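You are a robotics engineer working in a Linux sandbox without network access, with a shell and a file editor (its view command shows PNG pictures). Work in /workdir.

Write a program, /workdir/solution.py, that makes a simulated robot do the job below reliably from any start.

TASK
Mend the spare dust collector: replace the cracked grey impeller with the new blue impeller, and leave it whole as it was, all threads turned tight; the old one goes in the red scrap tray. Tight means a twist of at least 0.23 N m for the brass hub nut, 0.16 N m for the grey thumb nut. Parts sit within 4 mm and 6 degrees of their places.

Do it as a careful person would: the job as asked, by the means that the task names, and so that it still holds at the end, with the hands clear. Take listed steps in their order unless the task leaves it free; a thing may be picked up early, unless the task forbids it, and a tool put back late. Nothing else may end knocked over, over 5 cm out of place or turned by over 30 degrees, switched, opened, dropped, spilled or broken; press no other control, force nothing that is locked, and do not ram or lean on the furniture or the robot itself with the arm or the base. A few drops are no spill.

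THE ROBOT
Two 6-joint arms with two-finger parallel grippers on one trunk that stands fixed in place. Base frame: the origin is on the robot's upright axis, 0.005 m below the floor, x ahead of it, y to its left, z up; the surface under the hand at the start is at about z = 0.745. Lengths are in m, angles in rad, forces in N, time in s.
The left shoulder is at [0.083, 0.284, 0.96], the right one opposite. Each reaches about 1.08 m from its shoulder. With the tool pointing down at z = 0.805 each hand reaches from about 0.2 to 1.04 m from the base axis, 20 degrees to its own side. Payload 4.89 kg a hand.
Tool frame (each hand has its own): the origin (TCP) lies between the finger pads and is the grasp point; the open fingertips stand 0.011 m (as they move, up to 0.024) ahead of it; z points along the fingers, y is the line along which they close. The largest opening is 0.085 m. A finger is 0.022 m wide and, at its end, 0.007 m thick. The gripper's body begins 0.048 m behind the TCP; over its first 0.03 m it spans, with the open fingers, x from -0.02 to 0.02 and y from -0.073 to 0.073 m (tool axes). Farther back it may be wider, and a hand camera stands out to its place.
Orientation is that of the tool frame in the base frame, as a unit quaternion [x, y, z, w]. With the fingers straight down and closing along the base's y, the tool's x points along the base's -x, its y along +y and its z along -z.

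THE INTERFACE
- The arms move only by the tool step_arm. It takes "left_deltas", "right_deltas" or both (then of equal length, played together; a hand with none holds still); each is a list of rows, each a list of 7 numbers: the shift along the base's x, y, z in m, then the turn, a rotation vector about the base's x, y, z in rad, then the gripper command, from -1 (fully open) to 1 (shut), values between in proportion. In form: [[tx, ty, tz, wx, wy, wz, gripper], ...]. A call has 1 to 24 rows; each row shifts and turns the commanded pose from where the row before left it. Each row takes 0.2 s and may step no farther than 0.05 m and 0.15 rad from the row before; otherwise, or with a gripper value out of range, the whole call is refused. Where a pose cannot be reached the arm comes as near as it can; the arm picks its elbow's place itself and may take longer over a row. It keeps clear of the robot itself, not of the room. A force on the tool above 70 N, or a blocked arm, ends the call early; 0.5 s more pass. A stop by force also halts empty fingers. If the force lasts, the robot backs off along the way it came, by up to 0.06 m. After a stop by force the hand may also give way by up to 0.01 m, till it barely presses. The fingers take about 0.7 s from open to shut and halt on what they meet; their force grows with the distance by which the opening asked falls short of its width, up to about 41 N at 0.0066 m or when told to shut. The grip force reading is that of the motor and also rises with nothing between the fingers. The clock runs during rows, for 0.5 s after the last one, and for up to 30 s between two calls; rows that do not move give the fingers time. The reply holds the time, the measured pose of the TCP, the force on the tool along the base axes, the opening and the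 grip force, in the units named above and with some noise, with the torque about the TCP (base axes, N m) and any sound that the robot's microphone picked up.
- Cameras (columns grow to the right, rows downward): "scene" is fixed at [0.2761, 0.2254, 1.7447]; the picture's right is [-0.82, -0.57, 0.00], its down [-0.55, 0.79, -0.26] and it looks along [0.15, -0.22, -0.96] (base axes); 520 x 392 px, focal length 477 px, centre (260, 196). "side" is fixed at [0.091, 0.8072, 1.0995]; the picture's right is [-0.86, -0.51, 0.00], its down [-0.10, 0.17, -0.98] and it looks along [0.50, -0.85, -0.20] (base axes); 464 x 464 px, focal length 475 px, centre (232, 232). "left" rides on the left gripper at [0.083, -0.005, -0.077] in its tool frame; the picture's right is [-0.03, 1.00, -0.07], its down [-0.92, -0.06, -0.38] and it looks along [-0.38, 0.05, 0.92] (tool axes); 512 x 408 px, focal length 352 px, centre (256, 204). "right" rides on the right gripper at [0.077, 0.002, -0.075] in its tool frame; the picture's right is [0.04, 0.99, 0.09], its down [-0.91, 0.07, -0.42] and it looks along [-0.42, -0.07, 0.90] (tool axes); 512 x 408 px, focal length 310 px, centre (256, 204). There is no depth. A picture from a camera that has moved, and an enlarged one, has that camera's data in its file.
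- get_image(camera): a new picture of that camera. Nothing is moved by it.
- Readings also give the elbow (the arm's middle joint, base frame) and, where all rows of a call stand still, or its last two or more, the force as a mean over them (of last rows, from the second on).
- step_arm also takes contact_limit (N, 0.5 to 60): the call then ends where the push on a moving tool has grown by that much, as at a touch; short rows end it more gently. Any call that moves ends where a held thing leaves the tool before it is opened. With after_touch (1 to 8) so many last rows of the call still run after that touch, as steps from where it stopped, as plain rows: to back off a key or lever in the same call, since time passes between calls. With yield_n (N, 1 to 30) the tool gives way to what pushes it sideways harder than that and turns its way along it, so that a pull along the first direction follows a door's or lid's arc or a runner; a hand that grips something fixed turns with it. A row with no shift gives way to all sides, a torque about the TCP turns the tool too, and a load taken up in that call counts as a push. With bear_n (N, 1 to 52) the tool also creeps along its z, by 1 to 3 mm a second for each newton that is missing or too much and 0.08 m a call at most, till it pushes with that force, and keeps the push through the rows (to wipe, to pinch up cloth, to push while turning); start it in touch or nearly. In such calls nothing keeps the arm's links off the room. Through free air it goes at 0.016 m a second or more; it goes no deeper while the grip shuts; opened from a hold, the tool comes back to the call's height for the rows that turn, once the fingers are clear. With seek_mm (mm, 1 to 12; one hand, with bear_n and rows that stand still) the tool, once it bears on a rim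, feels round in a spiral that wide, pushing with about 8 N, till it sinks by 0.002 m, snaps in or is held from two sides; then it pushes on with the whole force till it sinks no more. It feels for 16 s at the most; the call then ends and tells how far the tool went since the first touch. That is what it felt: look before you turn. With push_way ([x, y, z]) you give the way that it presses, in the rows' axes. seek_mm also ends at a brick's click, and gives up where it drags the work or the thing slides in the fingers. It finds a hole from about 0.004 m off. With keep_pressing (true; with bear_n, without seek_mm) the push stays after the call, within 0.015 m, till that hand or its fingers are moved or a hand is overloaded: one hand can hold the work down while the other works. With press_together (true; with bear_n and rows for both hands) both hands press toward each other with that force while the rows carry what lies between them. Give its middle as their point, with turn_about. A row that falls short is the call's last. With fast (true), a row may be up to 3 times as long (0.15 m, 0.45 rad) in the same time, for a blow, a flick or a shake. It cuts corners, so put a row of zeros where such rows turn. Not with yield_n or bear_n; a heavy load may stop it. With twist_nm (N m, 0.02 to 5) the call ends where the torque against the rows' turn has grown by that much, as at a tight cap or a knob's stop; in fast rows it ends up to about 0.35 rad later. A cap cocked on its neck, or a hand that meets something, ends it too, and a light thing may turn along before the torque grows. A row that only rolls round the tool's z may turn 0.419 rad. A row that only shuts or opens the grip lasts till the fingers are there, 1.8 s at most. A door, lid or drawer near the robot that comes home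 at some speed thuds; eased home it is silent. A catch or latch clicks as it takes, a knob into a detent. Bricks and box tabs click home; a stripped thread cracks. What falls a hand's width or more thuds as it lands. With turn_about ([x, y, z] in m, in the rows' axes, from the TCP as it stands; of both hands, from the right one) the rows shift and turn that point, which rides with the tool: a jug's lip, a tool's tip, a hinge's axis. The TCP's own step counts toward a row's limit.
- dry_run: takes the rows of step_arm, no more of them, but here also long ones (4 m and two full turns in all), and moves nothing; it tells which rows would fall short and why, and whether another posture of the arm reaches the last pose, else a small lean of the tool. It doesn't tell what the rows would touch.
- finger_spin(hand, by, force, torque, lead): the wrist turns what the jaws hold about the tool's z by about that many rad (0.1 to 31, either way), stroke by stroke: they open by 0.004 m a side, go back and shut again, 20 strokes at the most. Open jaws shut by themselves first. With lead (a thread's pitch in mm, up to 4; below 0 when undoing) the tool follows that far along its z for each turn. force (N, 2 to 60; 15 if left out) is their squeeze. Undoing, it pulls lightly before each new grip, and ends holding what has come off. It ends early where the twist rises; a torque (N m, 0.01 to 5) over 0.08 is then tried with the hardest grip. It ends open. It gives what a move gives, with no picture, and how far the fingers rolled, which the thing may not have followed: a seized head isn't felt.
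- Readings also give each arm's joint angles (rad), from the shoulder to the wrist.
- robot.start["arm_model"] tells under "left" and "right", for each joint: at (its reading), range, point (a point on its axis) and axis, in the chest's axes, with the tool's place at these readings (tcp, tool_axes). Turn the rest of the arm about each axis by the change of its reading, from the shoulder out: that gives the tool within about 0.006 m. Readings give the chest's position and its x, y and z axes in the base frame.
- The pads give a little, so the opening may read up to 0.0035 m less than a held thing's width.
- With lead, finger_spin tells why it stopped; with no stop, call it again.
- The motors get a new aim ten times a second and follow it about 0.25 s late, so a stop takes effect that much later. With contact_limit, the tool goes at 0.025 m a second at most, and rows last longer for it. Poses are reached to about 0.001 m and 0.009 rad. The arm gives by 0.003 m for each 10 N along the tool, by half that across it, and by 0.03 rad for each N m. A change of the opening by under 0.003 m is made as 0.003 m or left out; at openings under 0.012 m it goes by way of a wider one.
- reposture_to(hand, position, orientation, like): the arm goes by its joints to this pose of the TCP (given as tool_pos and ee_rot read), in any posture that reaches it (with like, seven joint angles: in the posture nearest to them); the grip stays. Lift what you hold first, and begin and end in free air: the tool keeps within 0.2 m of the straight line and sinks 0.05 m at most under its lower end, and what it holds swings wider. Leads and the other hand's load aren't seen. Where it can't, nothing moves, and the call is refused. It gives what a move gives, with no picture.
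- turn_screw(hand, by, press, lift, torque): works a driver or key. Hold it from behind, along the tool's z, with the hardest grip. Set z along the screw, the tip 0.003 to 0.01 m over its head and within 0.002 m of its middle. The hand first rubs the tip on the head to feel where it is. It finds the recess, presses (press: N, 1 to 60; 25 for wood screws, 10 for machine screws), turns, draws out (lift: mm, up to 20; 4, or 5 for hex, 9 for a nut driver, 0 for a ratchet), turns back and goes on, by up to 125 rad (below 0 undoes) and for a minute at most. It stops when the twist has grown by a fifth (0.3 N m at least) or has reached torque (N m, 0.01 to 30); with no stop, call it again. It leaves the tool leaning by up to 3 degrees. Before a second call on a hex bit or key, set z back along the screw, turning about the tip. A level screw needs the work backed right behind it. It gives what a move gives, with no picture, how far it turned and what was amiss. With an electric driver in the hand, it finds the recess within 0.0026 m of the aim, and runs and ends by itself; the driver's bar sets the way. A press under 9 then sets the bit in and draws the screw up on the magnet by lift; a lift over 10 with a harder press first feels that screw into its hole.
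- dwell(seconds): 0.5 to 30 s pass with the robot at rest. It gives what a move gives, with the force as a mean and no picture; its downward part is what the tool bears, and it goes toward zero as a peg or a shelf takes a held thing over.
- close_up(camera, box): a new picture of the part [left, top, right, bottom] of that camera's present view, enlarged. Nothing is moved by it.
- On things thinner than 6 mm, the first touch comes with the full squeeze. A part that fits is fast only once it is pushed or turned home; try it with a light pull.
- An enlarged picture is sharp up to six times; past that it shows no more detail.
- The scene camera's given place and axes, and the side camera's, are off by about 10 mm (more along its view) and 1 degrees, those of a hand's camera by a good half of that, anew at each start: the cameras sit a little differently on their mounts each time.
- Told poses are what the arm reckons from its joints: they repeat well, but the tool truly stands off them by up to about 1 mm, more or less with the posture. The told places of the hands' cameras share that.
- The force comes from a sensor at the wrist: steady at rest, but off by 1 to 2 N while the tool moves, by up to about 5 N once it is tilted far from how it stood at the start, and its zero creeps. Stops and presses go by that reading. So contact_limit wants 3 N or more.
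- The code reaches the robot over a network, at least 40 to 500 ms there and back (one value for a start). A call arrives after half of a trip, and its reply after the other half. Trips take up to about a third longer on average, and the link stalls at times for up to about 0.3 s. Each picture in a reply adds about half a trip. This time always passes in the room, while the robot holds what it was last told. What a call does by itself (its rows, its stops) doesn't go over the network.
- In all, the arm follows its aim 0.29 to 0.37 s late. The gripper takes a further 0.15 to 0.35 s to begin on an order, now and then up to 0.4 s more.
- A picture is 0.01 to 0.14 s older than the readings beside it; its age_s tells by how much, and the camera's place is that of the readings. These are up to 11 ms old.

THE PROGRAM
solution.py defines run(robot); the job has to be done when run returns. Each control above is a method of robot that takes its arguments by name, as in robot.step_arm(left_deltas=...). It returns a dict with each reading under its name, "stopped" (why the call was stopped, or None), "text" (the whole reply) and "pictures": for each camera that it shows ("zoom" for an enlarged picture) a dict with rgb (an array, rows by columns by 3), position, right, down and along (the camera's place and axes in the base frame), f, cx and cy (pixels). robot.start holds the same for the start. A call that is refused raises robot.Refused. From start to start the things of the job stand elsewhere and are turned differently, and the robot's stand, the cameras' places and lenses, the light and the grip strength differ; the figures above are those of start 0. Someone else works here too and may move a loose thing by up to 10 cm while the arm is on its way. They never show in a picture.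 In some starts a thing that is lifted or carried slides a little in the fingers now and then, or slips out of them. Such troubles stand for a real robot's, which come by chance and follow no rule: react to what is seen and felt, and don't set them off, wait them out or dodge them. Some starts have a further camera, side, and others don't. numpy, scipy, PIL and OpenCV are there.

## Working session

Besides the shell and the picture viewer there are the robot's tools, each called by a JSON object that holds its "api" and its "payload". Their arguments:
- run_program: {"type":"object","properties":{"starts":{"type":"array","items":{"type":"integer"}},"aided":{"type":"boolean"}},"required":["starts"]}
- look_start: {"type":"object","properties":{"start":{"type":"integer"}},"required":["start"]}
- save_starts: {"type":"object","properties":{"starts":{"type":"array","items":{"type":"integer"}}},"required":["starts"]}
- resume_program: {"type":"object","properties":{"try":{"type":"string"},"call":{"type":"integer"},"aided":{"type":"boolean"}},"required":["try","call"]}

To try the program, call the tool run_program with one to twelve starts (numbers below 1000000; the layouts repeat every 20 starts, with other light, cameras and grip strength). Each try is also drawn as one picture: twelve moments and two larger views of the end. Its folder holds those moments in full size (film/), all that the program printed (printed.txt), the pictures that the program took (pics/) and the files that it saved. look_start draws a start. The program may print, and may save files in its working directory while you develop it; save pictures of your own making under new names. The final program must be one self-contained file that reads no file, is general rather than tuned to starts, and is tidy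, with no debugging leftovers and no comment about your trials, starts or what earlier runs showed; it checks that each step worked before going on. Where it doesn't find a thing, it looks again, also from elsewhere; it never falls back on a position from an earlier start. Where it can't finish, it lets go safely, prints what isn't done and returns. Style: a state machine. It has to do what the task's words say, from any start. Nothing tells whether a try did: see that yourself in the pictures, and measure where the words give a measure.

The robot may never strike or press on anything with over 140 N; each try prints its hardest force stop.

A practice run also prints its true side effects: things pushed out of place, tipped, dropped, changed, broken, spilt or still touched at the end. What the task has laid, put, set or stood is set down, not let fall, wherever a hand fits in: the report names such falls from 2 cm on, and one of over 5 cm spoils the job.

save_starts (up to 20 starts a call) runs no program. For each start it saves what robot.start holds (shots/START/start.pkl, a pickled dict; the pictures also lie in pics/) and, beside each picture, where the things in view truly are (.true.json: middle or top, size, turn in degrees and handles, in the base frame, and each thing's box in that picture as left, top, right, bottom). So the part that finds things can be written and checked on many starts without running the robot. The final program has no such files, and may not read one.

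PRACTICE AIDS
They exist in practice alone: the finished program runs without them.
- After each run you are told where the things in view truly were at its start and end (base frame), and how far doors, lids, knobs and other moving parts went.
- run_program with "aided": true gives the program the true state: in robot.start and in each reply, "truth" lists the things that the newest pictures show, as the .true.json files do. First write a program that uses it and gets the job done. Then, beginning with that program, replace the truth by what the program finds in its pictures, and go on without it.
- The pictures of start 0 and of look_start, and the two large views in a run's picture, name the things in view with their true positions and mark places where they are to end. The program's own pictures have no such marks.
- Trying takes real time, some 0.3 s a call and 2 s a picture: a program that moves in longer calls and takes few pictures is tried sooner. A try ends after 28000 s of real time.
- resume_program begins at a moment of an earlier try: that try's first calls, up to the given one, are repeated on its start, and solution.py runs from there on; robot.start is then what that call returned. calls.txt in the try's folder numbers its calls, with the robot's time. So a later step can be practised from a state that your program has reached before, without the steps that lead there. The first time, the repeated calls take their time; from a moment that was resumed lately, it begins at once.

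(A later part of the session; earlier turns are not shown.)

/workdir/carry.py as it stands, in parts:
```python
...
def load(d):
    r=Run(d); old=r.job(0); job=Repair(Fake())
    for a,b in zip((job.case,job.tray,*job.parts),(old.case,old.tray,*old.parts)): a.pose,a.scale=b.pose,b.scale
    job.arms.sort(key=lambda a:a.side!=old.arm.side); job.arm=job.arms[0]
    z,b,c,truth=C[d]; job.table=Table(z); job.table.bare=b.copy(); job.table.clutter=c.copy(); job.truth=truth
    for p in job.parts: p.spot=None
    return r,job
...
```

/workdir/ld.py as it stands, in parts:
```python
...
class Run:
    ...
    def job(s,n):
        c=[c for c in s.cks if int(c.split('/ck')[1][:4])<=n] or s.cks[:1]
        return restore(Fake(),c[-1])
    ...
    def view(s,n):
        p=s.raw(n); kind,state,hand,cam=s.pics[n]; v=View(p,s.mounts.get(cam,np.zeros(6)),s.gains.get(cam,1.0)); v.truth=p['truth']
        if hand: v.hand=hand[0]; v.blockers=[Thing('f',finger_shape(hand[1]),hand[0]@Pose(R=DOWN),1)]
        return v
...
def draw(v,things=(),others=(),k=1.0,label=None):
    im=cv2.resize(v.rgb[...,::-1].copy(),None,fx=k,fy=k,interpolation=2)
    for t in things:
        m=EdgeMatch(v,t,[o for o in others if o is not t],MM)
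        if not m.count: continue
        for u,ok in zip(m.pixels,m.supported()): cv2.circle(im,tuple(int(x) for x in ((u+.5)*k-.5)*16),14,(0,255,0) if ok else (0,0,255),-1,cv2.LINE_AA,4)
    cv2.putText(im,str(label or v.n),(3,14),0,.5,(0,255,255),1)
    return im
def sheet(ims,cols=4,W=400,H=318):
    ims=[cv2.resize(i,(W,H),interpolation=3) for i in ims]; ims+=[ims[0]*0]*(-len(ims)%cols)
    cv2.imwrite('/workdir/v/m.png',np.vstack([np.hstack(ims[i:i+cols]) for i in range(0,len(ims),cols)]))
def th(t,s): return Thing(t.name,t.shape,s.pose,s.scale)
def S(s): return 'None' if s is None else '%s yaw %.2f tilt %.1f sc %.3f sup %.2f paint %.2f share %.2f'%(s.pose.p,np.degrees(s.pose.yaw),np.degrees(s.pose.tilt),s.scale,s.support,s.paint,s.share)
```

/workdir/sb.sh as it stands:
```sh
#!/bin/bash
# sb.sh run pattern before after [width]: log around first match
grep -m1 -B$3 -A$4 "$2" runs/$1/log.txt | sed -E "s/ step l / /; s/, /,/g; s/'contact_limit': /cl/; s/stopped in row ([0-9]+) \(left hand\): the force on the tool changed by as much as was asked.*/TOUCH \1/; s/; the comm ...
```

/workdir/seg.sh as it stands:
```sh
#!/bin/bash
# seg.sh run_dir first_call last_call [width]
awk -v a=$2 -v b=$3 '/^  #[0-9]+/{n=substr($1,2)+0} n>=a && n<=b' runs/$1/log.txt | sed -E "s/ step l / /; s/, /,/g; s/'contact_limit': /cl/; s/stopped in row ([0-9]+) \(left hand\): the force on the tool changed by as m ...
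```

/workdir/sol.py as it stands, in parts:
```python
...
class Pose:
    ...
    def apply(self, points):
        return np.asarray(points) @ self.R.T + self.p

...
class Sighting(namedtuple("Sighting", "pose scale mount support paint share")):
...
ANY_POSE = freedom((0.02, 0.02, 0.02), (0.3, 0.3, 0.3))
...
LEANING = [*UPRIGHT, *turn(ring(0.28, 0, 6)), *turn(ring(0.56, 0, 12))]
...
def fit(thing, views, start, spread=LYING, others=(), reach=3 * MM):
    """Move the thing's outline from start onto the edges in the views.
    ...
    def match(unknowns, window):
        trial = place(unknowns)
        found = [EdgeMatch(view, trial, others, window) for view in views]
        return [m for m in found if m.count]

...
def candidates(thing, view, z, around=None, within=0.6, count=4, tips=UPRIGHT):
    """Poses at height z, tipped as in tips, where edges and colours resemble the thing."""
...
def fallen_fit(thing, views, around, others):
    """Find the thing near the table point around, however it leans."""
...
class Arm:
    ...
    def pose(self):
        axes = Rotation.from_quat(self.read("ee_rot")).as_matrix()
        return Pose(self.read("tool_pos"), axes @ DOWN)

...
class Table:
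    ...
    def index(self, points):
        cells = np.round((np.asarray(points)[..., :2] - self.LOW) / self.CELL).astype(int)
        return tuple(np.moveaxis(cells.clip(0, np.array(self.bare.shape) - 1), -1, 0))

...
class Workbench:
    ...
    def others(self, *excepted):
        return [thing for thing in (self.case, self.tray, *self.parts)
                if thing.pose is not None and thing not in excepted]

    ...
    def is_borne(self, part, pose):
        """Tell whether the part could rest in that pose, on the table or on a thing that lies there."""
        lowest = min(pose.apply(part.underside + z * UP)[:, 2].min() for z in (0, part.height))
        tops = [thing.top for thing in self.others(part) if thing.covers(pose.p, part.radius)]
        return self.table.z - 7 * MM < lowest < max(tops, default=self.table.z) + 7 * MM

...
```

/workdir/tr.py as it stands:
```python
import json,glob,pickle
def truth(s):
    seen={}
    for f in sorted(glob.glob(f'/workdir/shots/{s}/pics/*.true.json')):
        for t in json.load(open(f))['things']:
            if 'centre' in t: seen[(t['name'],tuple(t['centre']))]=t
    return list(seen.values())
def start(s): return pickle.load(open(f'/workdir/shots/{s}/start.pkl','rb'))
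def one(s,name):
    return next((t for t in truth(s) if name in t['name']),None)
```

```bash
cd /workdir && cat turns.py; cat > t31.py <<'E'
from ld import *
r=Run(sys.argv[1]); on=False; best={}; n=0
for l in r.log:
    if l.startswith('Setback'):
        if on: break
        on=sys.argv[2] in l
    m=re.match(r'    fit .* #(\d+) dof6 .*sup (\S+) paint (\S+) share (\S+)',l)
    if on and m:
        sc=float(m[2])*min(1,float(m[3])+.25)*min(1,float(m[4])/.25)
        if sc>=best.get(m[1],(0,))[0]: best[m[1]]=(sc,l)
for k in list(best)[:7]: print(best[k][1][8:125])
ks=[int(k) for k in best][:2]; ns=sorted(r.pics); j=r.job(ks[0]); ims=[]
for k in ks:
    vs=[r.view(n) for n in ns[ns.index(k):ns.index(k)+3]]; a=vs[0].hand.apply([.02,0,0]); a[2]=j.table.z
    s=fallen_fit(j.part,vs,a,j.others(j.part)); print(S(s), s and j.is_borne(j.part,s.pose), j.table.z)
    ims+=[draw(v,[th(j.part,s)] if s else [],j.others(j.part)) for v in vs]
pickle.dump(ims,open('v/ims%s.pkl'%sys.argv[1][-3:],'wb'))
E
python3 t31.py 023_start175 'take off grille'; python3 t31.py 023_start183 'fit filter'; python3 t31.py 023_start182 'fit blue'; python3 - <<'E'
from ld import *
sheet([i for k in ('175','183','182') for i in pickle.load(open('v/ims%s.pkl'%k,'rb'))[3:]],3,500,400)
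E
```

```text
import re,glob,sys,numpy as np
for f in sorted(glob.glob('runs/%s/log.txt'%sys.argv[1])):
    st=''; tot={}; yaw=0
    for l in open(f):
        if l.startswith('STATE'): st=l[6:l.index(' t=')]
        m=re.match(r'  #\d+ \d+ step \w n(\d+) d\[.*?\] w(\S+) .* y(\S+) t.* g (\S+) (\S+) ?(.*)',l)
        if m:
            w,y,gf=float(m[2]),np.radians(float(m[3])),float(m[5]); k=re.search(r'stopped in row (\d+)',m[6])
            if k: w*=(int(k[1])-1)/int(m[1])
            d=w+((y-yaw-w+np.pi)%(2*np.pi)-np.pi); yaw=y
            if gf>20 and st.startswith(('screw_down','tighten')): n=st.split()[2]; tot[n]=tot.get(n,0)-d/2/np.pi
    print(f[14:-8],'/'.join('%.1f'%v for v in tot.values()),end='  ')
blue impeller #501 dof6 [0.5153 0.0992 0.7637] yaw 3.4 tilt 29.9 sc 1.006 sup 0.77 paint 0.96 share 0.99 moved [-0. -
blue impeller #510 dof6 [0.5147 0.0995 0.7659] yaw 3.6 tilt 30.4 sc 1.006 sup 0.76 paint 1.00 share 0.96 moved [  6.9
blue impeller #520 dof6 [0.5168 0.1006 0.7536] yaw 10.9 tilt 28.9 sc 1.006 sup 0.56 paint 0.81 share 0.84 moved [ -3.
blue impeller #529 dof6 [0.5308 0.0914 0.7374] yaw 64.1 tilt 29.0 sc 1.006 sup 0.73 paint 1.00 share 0.58 moved [ 3.4
blue impeller #540 dof6 [0.5115 0.0992 0.768 ] yaw 3.8 tilt 30.8 sc 1.006 sup 0.76 paint 0.94 share 0.86 moved [ 30.8
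blue impeller #550 dof6 [0.515  0.0992 0.766 ] yaw 3.7 tilt 30.5 sc 1.006 sup 0.76 paint 1.00 share 0.96 moved [  7.6
blue impeller #559 dof6 [0.5188 0.1028 0.7592] yaw 2.5 tilt 34.7 sc 1.006 sup 0.88 paint 0.94 share 0.76 moved [ 13.1
[0.5153 0.0992 0.7638] yaw 3.38 tilt 29.9 sc 1.006 sup 0.77 paint 0.96 share 0.99 True 0.7330374902338737
[0.5155 0.0993 0.7634] yaw 3.41 tilt 29.8 sc 1.006 sup 0.74 paint 1.00 share 0.99 True 0.7330374902338737Traceback (most recent call last):
  File "/workdir/t31.py", line 12, in <module>
    ks=[int(k) for k in best][:2]; ns=sorted(r.pics); j=r.job(ks[0]); ims=[]
                                                              ~~^^^
IndexError: list index out of range
Traceback (most recent call last):
  File "/workdir/t31.py", line 12, in <module>
    ks=[int(k) for k in best][:2]; ns=sorted(r.pics); j=r.job(ks[0]); ims=[]
                                                              ~~^^^
IndexError: list index out of range
Traceback (most recent call last):
  File "<stdin>", line 2, in <module>
FileNotFoundError: [Errno 2] No such file or directory: 'v/ims175.pkl'
```

View /workdir/v/m.png

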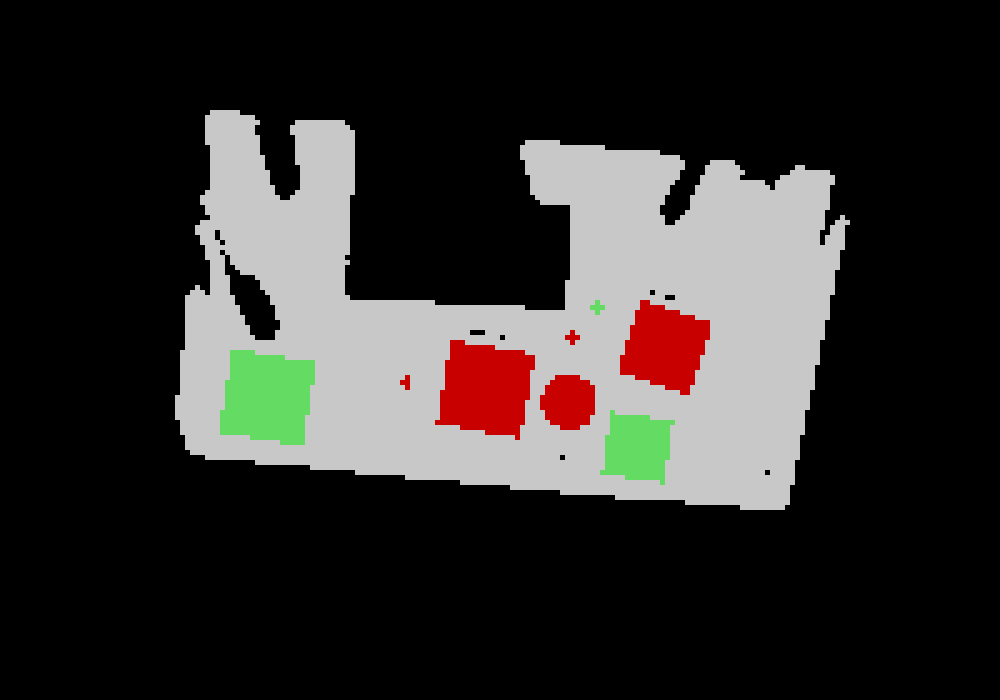

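```bash
cd /workdir && ./sb.sh 023_start175 'Setback.*take off grille' 1 70 150 | grep -v '^ T\| n[0-9]' | cut -c1-150 | head -24;  ./sb.sh 023_start183 'Setback.*fit filter' 1 70 150 | grep -v '^ T\| n[0-9]' | cut -c1-150 | head -12; grep -a "Setback" runs/023_start175/log.txt | head -3
```

```text
Setback: the left arm was stopped: INJECTED DROP take off grille
STATE recover take off grille t=426 call=221 cpu=41
STATE inspect take off grille t=431 call=223 cpu=41
 #228 pic left
 #231 pic left
 #234 pic left
 #237 pic left
 #240 pic left
 #243 pic left
 #246 pic left
 #249 pic left
 #252 pic left
 #255 pic left
 #258 pic left
 #261 pic left
 #265 pic left
 #268 pic left
 #271 pic left
 #274 pic left
 #277 pic left
 #280 pic left
 #284 pic left
 #287 pic left
Setback: the left arm was stopped: INJECTED DROP fit filter
STATE recover fit filter t=1046 call=572 cpu=72
STATE inspect fit filter t=1051 call=574 cpu=72
 #579 pic left
 #582 pic left
 #586 pic left
 #589 pic left
 #592 pic left
 #595 pic left
 #599 pic left
 #602 pic left
 #606 pic left
Setback: the left arm was stopped: INJECTED DROP take off second thumb nut
Setback: the left arm was stopped: INJECTED DROP take off grille
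Setback: the grille cannot be made out
```

```bash
cd /workdir && cat > t32.py <<'E'
from ld import *
ims=[]
for d,ns in (('023_start175',(228,231,234)),('023_start183',(579,582,586))):
    r=Run(d); j=r.job(ns[0]); vs=[r.view(n) for n in ns]; a=vs[0].hand.apply([.02,0,0]); a[2]=j.table.z; p=j.part
    print(p.name,p.pose.p,a,[t['centre'] for t in vs[0].truth if p.name in t['name']])
    for st in candidates(p,vs[0],a[2],a,.14,3,LEANING):
        print(st.p,round(st.tilt,2),S(fit(p,vs[:1],st,ANY_POSE,j.others(p),p.radius/15)))
    print(S(fallen_fit(p,vs,a,j.others(p))))
    ims+=[draw(v) for v in vs]
sheet(ims,3,500,400)
E
python3 t32.py
```

```text
grille [0.8076 0.2951 0.8609] [0.8074 0.2948 0.7366] [[0.729, 0.427, 0.751]]
[0.7466 0.4465 0.7366] 0.28 [0.7442 0.4441 0.7332] yaw 117.29 tilt 20.0 sc 1.047 sup 0.42 paint 0.00 share 0.81
[0.7063 0.4241 0.7366] 0.28 [0.711  0.423  0.7243] yaw -61.01 tilt 16.7 sc 1.047 sup 0.64 paint 0.00 share 0.70
[0.8723 0.1368 0.7366] 0.28 [0.8732 0.1342 0.7389] yaw -65.41 tilt 6.0 sc 1.047 sup 0.00 paint 0.00 share 0.00
None
filter [0.4377 0.162  0.8602] [0.4375 0.1621 0.7381] [[0.309, 0.251, 0.746]]
[0.4203 0.3437 0.7381] 0.28 [0.4123 0.3488 0.7386] yaw 132.87 tilt 13.1 sc 1.003 sup 0.29 paint 0.00 share 0.24
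[0.5055 0.1987 0.7381] 0.28 [0.4996 0.1992 0.7466] yaw 46.40 tilt 13.3 sc 1.003 sup 0.41 paint 0.00 share 0.28
[0.4487 0.3185 0.7381] 0.56 [0.44   0.3104 0.7569] yaw 138.88 tilt 19.6 sc 1.003 sup 0.28 paint 0.00 share 0.78
None
```

View /workdir/v/m.png

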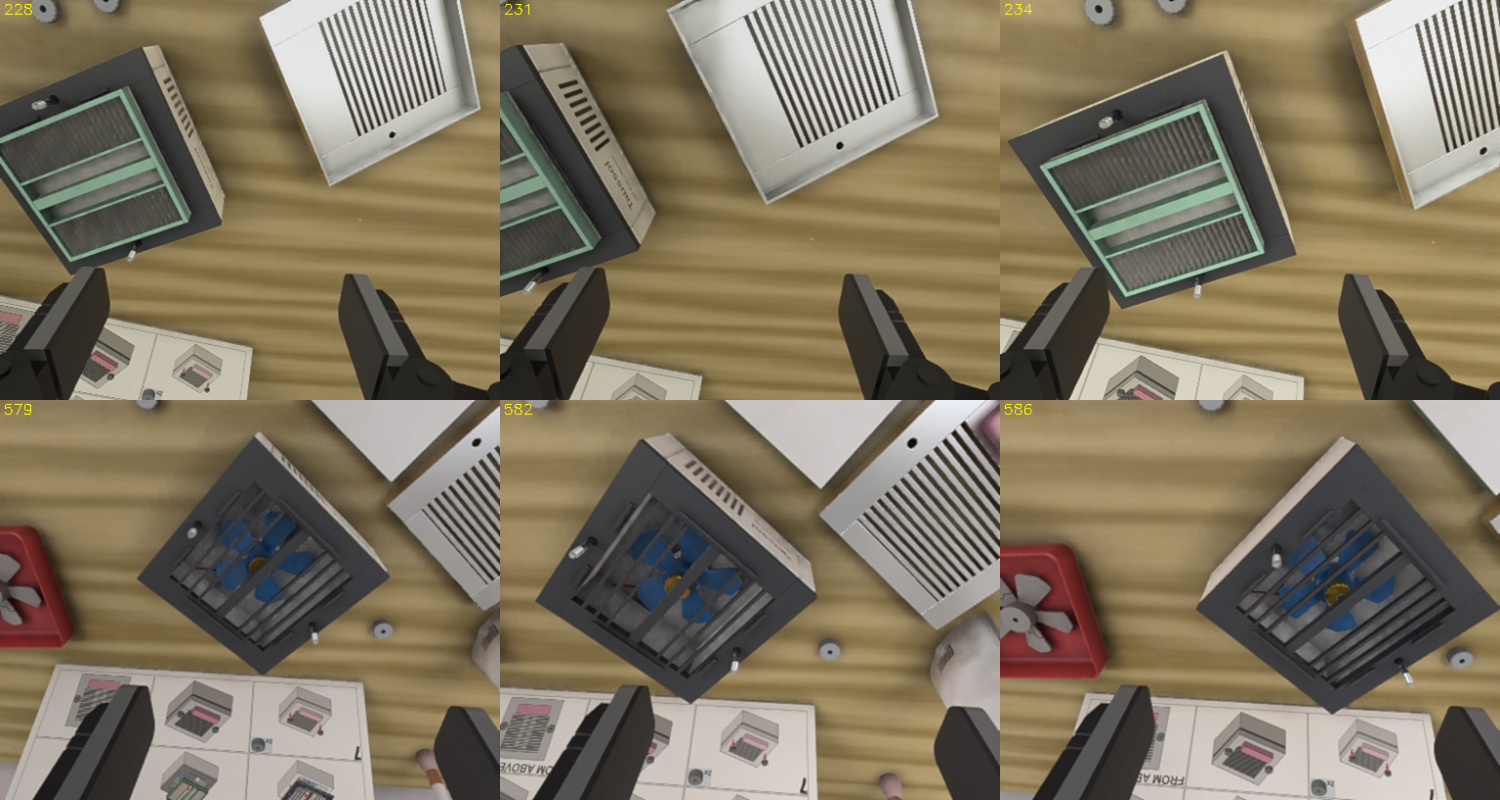

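```bash
cd /workdir && for s in 182 179; do echo == $s; grep -a 'STATE\| T spare' runs/023_start$s/log.txt | awk '/STATE/{st=st" | "$2" "$5" "$(NF-1)} / T spare/{y=$9+0; if((y-last)^2>4){print substr(st,length(st)-200); print $0}; last=y; st=""}' | cut -c1-220; done; cat loos.py
```

```text
== 182
 | survey first call=0
      T spare dust collector case [0.518, 0.125, 0.785] -99.0 0 [0.733, 0.837]
 | loosen hub call=364 | unscrew hub call=387 | lay_down hub call=393 | inspect hub call=399
      T spare dust collector case [0.515, 0.124, 0.785] -40.0 0 [0.733, 0.837]
== 179
 | survey first call=0
      T spare dust collector case [0.466, 0.298, 0.801] -93.0 0 [0.746, 0.856]
 | loosen hub call=476 | recover hub call=551 | inspect hub call=553
      T spare dust collector case [0.463, 0.297, 0.801] -85.0 0 [0.746, 0.856]
 | loosen hub call=585 | recover hub call=660 | inspect hub call=662
      T spare dust collector case [0.46, 0.294, 0.801] -78.0 0 [0.746, 0.856]
import re,glob,sys
for f in sorted(glob.glob('runs/%s/log.txt'%sys.argv[1])):
    L=open(f).read().split('\n'); out=[]
    for i,l in enumerate(L):
        if ' w0.90 ' in l and 'd[0.0, 0.0, -1.5]' in l:
            g=lambda l:(eval(re.search(r' F (\[.*?\])',l)[1]),eval(re.search(r' T (\[.*?\])',l)[1]),float(l.split(' g ')[1].split()[1]))
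            a,b,c=g(L[i-2]),g(L[i-1]),g(l)
            out.append('%5.2f %5.2f(%2.0f) %5.2f(%2.0f)'%(a[1][2],b[1][2],b[0][2],c[1][2],c[0][2]))
    if out: print(f[14:-8].rjust(3),'g%2.0f'%c[2],' | '.join(out[:10]))
```

```bash
cd /workdir && ./seg.sh 023_start182 360 393 150 | grep -v '^ *T\| fit' | cut -c1-150; ./seg.sh 023_start179 474 496 150 | grep -v '^ *T\| fit' | cut -c1-150; grep -a 'STATE\|Setb\| T brass' runs/023_start179/log.txt | grep -a -A28 -m1 'loosen take off hub' | cut -c1-100
```

```text
  #360 787 n9 d[-0.3,0.3,-37.8] w0.00 {cl5} [0.5154,0.1233,0.8207] y42.1 t0.4 F [0.4,0.1,0.8] T [-0.01,0.07,0.04] g 0.0329 0.1 
  #361 789 n1 d[0.2,0.8,-0.3] w0.00  [0.5166,0.1242,0.8198] y42.1 t0.3 F [0.1,0.1,0.4] T [-0.01,0.04,0.03] g 0.0329 0.1 
  #362 790 n1 d[-0.7,0.2,0.4] w0.00  [0.5155,0.1242,0.821] y42.1 t0.3 F [0.5,-0.1,0.7] T [0.01,0.09,0.03] g 0.0329 0.1 
  #363 792 n4 d[0.0,0.0,-12.2] w0.00 {cl3.0} [0.5155,0.1242,0.8084] y42.1 t0.3 F [0.2,-0.1,0.4] T [0.03,0.04,0.04] g 0.0329 0.1 
  #364 793 n1 d[0.0,0.0,0.0] w0.00  [0.5154,0.1242,0.8085] y42.1 t0.3 F [0.5,-0.3,0.5] T [0.05,0.11,0.02] g 0.0329 0.1 
STATE loosen take off hub nut t=793 call=364 cpu=52
  #365 796 n10 d[0.0,0.0,0.0] w-3.96  [0.5154,0.1242,0.8085] y175.6 t0.1 F [0.3,-0.5,0.4] T [0.09,0.08,0.03] g 0.0329 0.0 
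  #366 798 n1 d[0.0,0.0,0.0] w0.00  [0.5155,0.1244,0.8086] y175.8 t0.1 F [0.7,0.5,0.9] T [0.12,0.1,0.01] g 0.0223 79.7 
  #367 799 n1 d[0.0,0.0,-5.0] w0.00  [0.5155,0.1244,0.8086] y175.8 t0.1 F [-2.4,1.3,13.2] T [0.17,0.2,0.02] g 0.0223 79.8 
  #368 802 n9 d[0.0,0.0,-1.5] w0.90  [0.5164,0.1239,0.8077] y-134.8 t0.3 F [0.6,-0.5,11.8] T [0.14,0.11,-0.94] g 0.0223 79.5 
  #369 803 n1 d[0.0,0.0,6.5] w0.00  [0.5158,0.1244,0.8076] y-133.6 t0.3 F [1.2,-1.1,0.7] T [-0.01,-0.05,-0.37] g 0.0223 80.2 
  #370 804 n1 d[0.0,0.0,0.0] w0.00  [0.5157,0.1246,0.8087] y-133.0 t0.3 F [0.1,-0.5,0.3] T [0.09,0.03,0.01] g 0.0329 0.1 
  #371 806 n3 d[0.0,0.0,0.0] w-0.90  [0.5156,0.1245,0.8086] y175.3 t0.3 F [1.0,0.0,-0.1] T [0.0,0.14,0.01] g 0.0329 0.1 
  #372 808 n1 d[0.0,0.0,0.0] w0.00  [0.5155,0.1237,0.8089] y175.4 t0.3 F [0.2,-2.5,0.8] T [-0.08,0.07,-0.02] g 0.0223 80.2 
  #373 809 n1 d[0.0,0.0,-5.0] w0.00  [0.5155,0.1237,0.8089] y175.4 t0.3 F [-2.0,-2.0,12.4] T [-0.06,0.21,-0.03] g 0.0223 79.9 
  #374 812 n9 d[0.0,0.0,-1.5] w0.90  [0.5164,0.1239,0.8076] y-135.0 t0.5 F [-0.6,1.2,15.5] T [-0.02,0.17,-1.05] g 0.0223 79.0 
  #375 813 n1 d[0.0,0.0,6.5] w0.00  [0.5158,0.1245,0.8077] y-133.6 t0.5 F [2.3,-0.1,1.0] T [0.01,-0.18,-0.35] g 0.0223 79.9 
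  #376 814 n1 d[0.0,0.0,0.0] w0.00  [0.5159,0.1245,0.8077] y-133.0 t0.1 F [0.2,-0.6,0.6] T [0.11,0.05,0.04] g 0.0329 0.1 
  #377 816 n3 d[0.0,0.0,0.0] w-0.90  [0.5159,0.1244,0.8077] y175.4 t0.2 F [0.4,-0.6,0.5] T [0.11,0.09,0.03] g 0.0329 0.2 
  #378 818 n1 d[0.0,0.0,0.0] w0.00  [0.5159,0.1238,0.8078] y175.5 t0.0 F [0.3,-3.0,0.9] T [-0.01,0.08,0.01] g 0.0221 79.7 
  #379 819 n1 d[0.0,0.0,-5.0] w0.00  [0.5159,0.1238,0.8078] y175.5 t0.0 F [-2.4,-2.2,12.6] T [-0.01,0.15,0.02] g 0.0221 79.7 
  #380 822 n9 d[0.0,0.0,-1.5] w0.90  [0.5167,0.1237,0.8067] y-134.7 t0.1 F [0.2,0.1,13.9] T [0.04,-0.03,-0.99] g 0.0223 79.5 
  #381 824 n1 d[0.0,0.0,6.5] w0.00  [0.5158,0.1243,0.8088] y-133.0 t0.3 F [0.2,-0.8,0.4] T [0.12,0.06,0.02] g 0.0223 79.5 
  #382 826 n1 d[0.0,0.0,0.0] w0.00  [0.5158,0.1242,0.8078] y-133.0 t0.3 F [0.1,-0.5,0.2] T [0.07,0.03,0.02] g 0.0329 0.0 
  #383 828 n3 d[0.0,0.0,0.0] w-0.90  [0.5159,0.1241,0.8078] y175.4 t0.2 F [0.0,-0.2,0.3] T [0.03,0.02,0.03] g 0.0331 0.1 
  #384 830 n1 d[0.0,0.0,0.0] w0.00  [0.5157,0.1234,0.8081] y175.5 t0.3 F [-0.3,-2.2,0.7] T [-0.09,0.08,0.05] g 0.0223 80.0 
  #385 831 n1 d[0.0,0.0,-5.0] w0.00  [0.5157,0.1234,0.8081] y175.5 t0.3 F [-2.3,-1.6,12.9] T [-0.05,0.16,0.04] g 0.0223 79.6 
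  #386 834 n9 d[0.0,0.0,-1.5] w0.90  [0.5155,0.1241,0.8078] y-133.0 t0.4 F [-3.0,-0.8,17.6] T [-0.05,0.21,-0.01] g 0.0223 79.8 
  #387 835 n1 d[0.0,0.0,6.5] w0.00  [0.5155,0.124,0.8078] y-132.8 t0.4 F [0.1,-0.5,2.6] T [0.05,0.08,0.01] g 0.0223 79.8 
STATE unscrew take off hub nut t=835 call=387 cpu=52
  #388 838 n12 d[0.0,0.0,0.8] w4.90 {'twist_nm': 0.25} [0.5162,0.1235,0.8084] y148.1 t0.5 F [1.4,-2.8,0.5] T [0.03,0.02,0.04] g 0.0223 79.1 
  #389 840 n1 d[0.0,0.0,0.0] w0.00  [0.5152,0.1245,0.8083] y148.1 t0.2 F [0.3,-0.2,0.3] T [0.04,0.05,0.03] g 0.0329 0.0 
  #390 844 n15 d[0.0,0.0,0.0] w-5.80  [0.5151,0.1242,0.8083] y175.5 t0.2 F [0.2,0.1,0.6] T [0.0,0.03,0.02] g 0.0329 0.1 
  #391 846 n1 d[0.0,0.0,0.0] w0.00  [0.5151,0.1242,0.8084] y175.5 t0.2 F [0.3,0.1,0.9] T [-0.01,0.03,0.02] g 0.0223 80.1 
  #392 850 n15 d[0.0,0.0,0.9] w5.80 {'twist_nm': 0.25} [0.5156,0.1242,0.8096] y148.0 t0.1 F [0.5,-0.7,0.8] T [0.12,0.07,0.02] g 0.0223 79.6 
  #393 852 n4 d[0.0,0.0,7.0] w0.00 {cl3.0} [0.5151,0.1244,0.817] y147.8 t0.1 F [0.5,-0.2,-0.4] T [0.05,0.09,0.0] g 0.0223 79.5 
STATE lay_down take off hub nut t=852 call=393 cpu=52
  #474 1021 n1 d[-0.3,-0.1,0.6] w0.00  [0.4653,0.3003,0.8385] y47.2 t0.1 F [1.1,0.2,0.0] T [-0.03,0.14,-0.01] g 0.0348 0.0 
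  #475 1023 n4 d[0.0,0.0,-12.7] w0.00 {cl3.0} [0.4656,0.3004,0.8256] y47.2 t0.1 F [1.3,-0.5,0.0] T [0.05,0.19,0.01] g 0.0348 0.1 
  #476 1024 n1 d[0.0,0.0,0.0] w0.00  [0.4656,0.3004,0.8258] y47.2 t0.1 F [1.1,-0.4,-0.1] T [0.03,0.16,0.01] g 0.0348 0.0 
STATE loosen take off hub nut t=1024 call=476 cpu=95
  #477 1027 n9 d[0.0,0.0,0.0] w-3.69  [0.4657,0.3004,0.8258] y-164.1 t0.2 F [1.2,0.3,0.1] T [-0.07,0.17,0.0] g 0.0348 0.1 
  #478 1029 n1 d[0.0,0.0,0.0] w0.00  [0.4657,0.3001,0.8259] y-164.1 t0.1 F [1.6,-1.4,0.4] T [-0.08,0.18,-0.02] g 0.0237 91.5 
  #479 1030 n1 d[0.0,0.0,-5.0] w0.00  [0.4657,0.3001,0.8259] y-164.0 t0.1 F [-0.7,-3.1,13.5] T [-0.1,0.22,0.01] g 0.0237 91.2 
  #480 1033 n9 d[0.0,0.0,-1.5] w0.90  [0.4664,0.3012,0.8242] y-114.1 t0.4 F [-0.9,2.1,16.1] T [-0.01,0.15,-0.95] g 0.0237 91.7 
  #481 1034 n1 d[0.0,0.0,6.5] w0.00  [0.4659,0.3011,0.8242] y-113.6 t0.4 F [3.5,1.3,-0.2] T [0.01,0.12,-0.7] g 0.0237 91.4 
  #482 1036 n1 d[0.0,0.0,0.0] w0.00  [0.4657,0.3012,0.8254] y-112.3 t0.2 F [1.0,0.1,-0.1] T [-0.01,0.14,0.0] g 0.0343 0.1 
  #483 1037 n3 d[0.0,0.0,0.0] w-0.90  [0.4657,0.3011,0.8253] y-163.8 t0.1 F [0.9,0.0,-0.4] T [-0.02,0.11,-0.01] g 0.0348 0.1 
  #484 1039 n1 d[0.0,0.0,0.0] w0.00  [0.4658,0.3002,0.8253] y-163.9 t0.2 F [2.1,-2.8,0.4] T [-0.06,0.17,-0.02] g 0.0237 91.7 
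  #485 1040 n1 d[0.0,0.0,-5.0] w0.00  [0.4658,0.3002,0.8253] y-163.9 t0.2 F [-0.7,-2.8,13.4] T [-0.07,0.24,-0.02] g 0.0237 92.3 
  #486 1043 n9 d[0.0,0.0,-1.5] w0.90  [0.4663,0.3017,0.8237] y-114.1 t0.1 F [-0.8,3.4,15.4] T [-0.06,0.18,-0.97] g 0.0237 91.8 
  #487 1044 n1 d[0.0,0.0,6.5] w0.00  [0.4659,0.3015,0.8238] y-113.5 t0.1 F [3.7,1.7,0.1] T [-0.06,0.07,-0.63] g 0.0237 91.6 
  #488 1046 n1 d[0.0,0.0,0.0] w0.00  [0.4659,0.3015,0.8247] y-112.4 t0.1 F [1.3,0.1,-0.2] T [-0.04,0.18,-0.01] g 0.0348 0.1 
  #489 1047 n3 d[0.0,0.0,0.0] w-0.90  [0.466,0.3015,0.8246] y-164.1 t0.3 F [0.9,0.3,0.0] T [-0.05,0.13,0.0] g 0.0348 0.1 
  #490 1049 n1 d[-0.1,-0.6,0.6] w0.00  [0.4654,0.3,0.8258] y-163.9 t0.2 F [1.4,0.1,0.0] T [-0.04,0.2,-0.02] g 0.0348 0.1 
  #491 1051 n1 d[0.0,0.0,0.0] w0.00  [0.4656,0.3,0.8259] y-163.9 t0.5 F [1.8,-1.1,0.4] T [-0.04,0.16,-0.01] g 0.0237 91.5 
  #492 1052 n1 d[0.0,0.0,-5.0] w0.00  [0.4656,0.3,0.8259] y-163.9 t0.4 F [-2.0,0.1,13.8] T [-0.06,0.22,-0.03] g 0.0237 91.7 
  #493 1055 n9 d[0.0,0.0,-1.5] w0.90  [0.4659,0.3013,0.8242] y-114.0 t0.3 F [-2.4,4.6,16.5] T [0.09,0.29,-0.96] g 0.0237 91.8 
  #494 1056 n1 d[0.0,0.0,6.5] w0.00  [0.4656,0.3009,0.8242] y-113.4 t0.2 F [2.8,3.0,-0.2] T [0.11,0.2,-0.68] g 0.0237 91.5 
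  #495 1058 n1 d[0.0,0.0,0.0] w0.00  [0.4659,0.3001,0.8251] y-112.3 t0.3 F [1.4,0.3,-0.1] T [-0.06,0.2,0.0] g 0.0348 0.0 
  #496 1059 n3 d[0.0,0.0,0.0] w-0.90  [0.4659,0.3001,0.8251] y-164.0 t0.2 F [0.8,0.1,-0.2] T [-0.04,0.13,0.0] g 0.0348 0.1 
STATE loosen take off hub nut t=863 call=404 cpu=94
STATE unscrew take off hub nut t=873 call=409 cpu=94
STATE lay_down take off hub nut t=972 call=444 cpu=94
Setback: the left arm was stopped: INJECTED DROP take off hub nut
STATE recover take off hub nut t=977 call=446 cpu=94
STATE inspect take off hub nut t=982 call=448 cpu=94
      T brass hub nut [0.465, 0.3, 0.804] 41.0 0 [0.798, 0.81]
STATE loosen take off hub nut t=1024 call=476 cpu=95
Setback: the hub nut does not come loose
STATE recover take off hub nut t=1155 call=551 cpu=95
STATE inspect take off hub nut t=1160 call=553 cpu=95
      T brass hub nut [0.463, 0.297, 0.804] 49.0 0 [0.798, 0.81]
STATE loosen take off hub nut t=1207 call=585 cpu=96
Setback: the hub nut does not come loose
STATE recover take off hub nut t=1337 call=660 cpu=97
STATE inspect take off hub nut t=1341 call=662 cpu=97
      T brass hub nut [0.46, 0.294, 0.804] 56.0 0 [0.798, 0.81]
STATE loosen take off hub nut t=1382 call=690 cpu=98
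STATE unscrew take off hub nut t=1472 call=740 cpu=98
STATE lay_down take off hub nut t=1477 call=742 cpu=98
STATE inspect take off hub nut t=1496 call=748 cpu=98
      T brass hub nut [0.391, 0.47, 0.752] -169.0 0 [0.746, 0.758]
STATE inspect scrap cracked impeller t=1498 call=750 cpu=98
STATE pick_up scrap cracked impeller t=1507 call=756 cpu=98
STATE scrap scrap cracked impeller t=1524 call=765 cpu=98
STATE lay_down scrap cracked impeller t=1531 call=769 cpu=98
STATE inspect scrap cracked impeller t=1541 call=772 cpu=98
STATE inspect fit blue impeller t=1542 call=774 cpu=98
STATE pick_up fit blue impeller t=1548 call=778 cpu=98
```

```bash
cd /workdir && wc -l src/*.py && grep -n "INJECT\|AWKWARD" src/dev.py | head && grep -n "needed" src/*.py
```

```text
   429 src/1_geometry.py
   388 src/2_vision.py
   173 src/3_arm.py
    86 src/4_table.py
   483 src/5_job.py
   415 src/6_states.py
   133 src/dev.py
  2107 total
6:INJECT = {'': 0.3}
11:        s.plan = {(g, p): rng.uniform(0.03, 0.33) for g in ('take off', 'scrap', 'fit') for p in ('first thumb nut', 'second thumb nut', 'grille', 'filter', 'fan guard', 'hub nut', 'cracked impeller', 'blue impeller') if rng.random() < INJECT.get(p, INJECT.get('', 0))}
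20:                if INJECT and hk and len(kw) == 1 and s.job.load and s.plan.get(key, 9) < 9 and s.state in ('lay_down', 'line_up', 'scrap'):
28:                    o = dict(s.r.step_arm(**{hk[0]: [[0] * 6 + [1]]})); o['stopped'] = 'INJECTED DROP %s %s' % key
96:AWKWARD = 0
97:if AWKWARD:
109:                self.cross(Pose(p + 0.13 * UP)); print('AWKWARD', key, (q * 1e3).round())
112:                raise Setback('the AWKWARD DROP of %s %s' % key)
src/5_job.py:324:        needed = 0.62 if "brass" in part.shape.paint else 0.78
src/5_job.py:329:            if sighting and sighting.score > needed and self.is_borne(part, sighting.pose):
```

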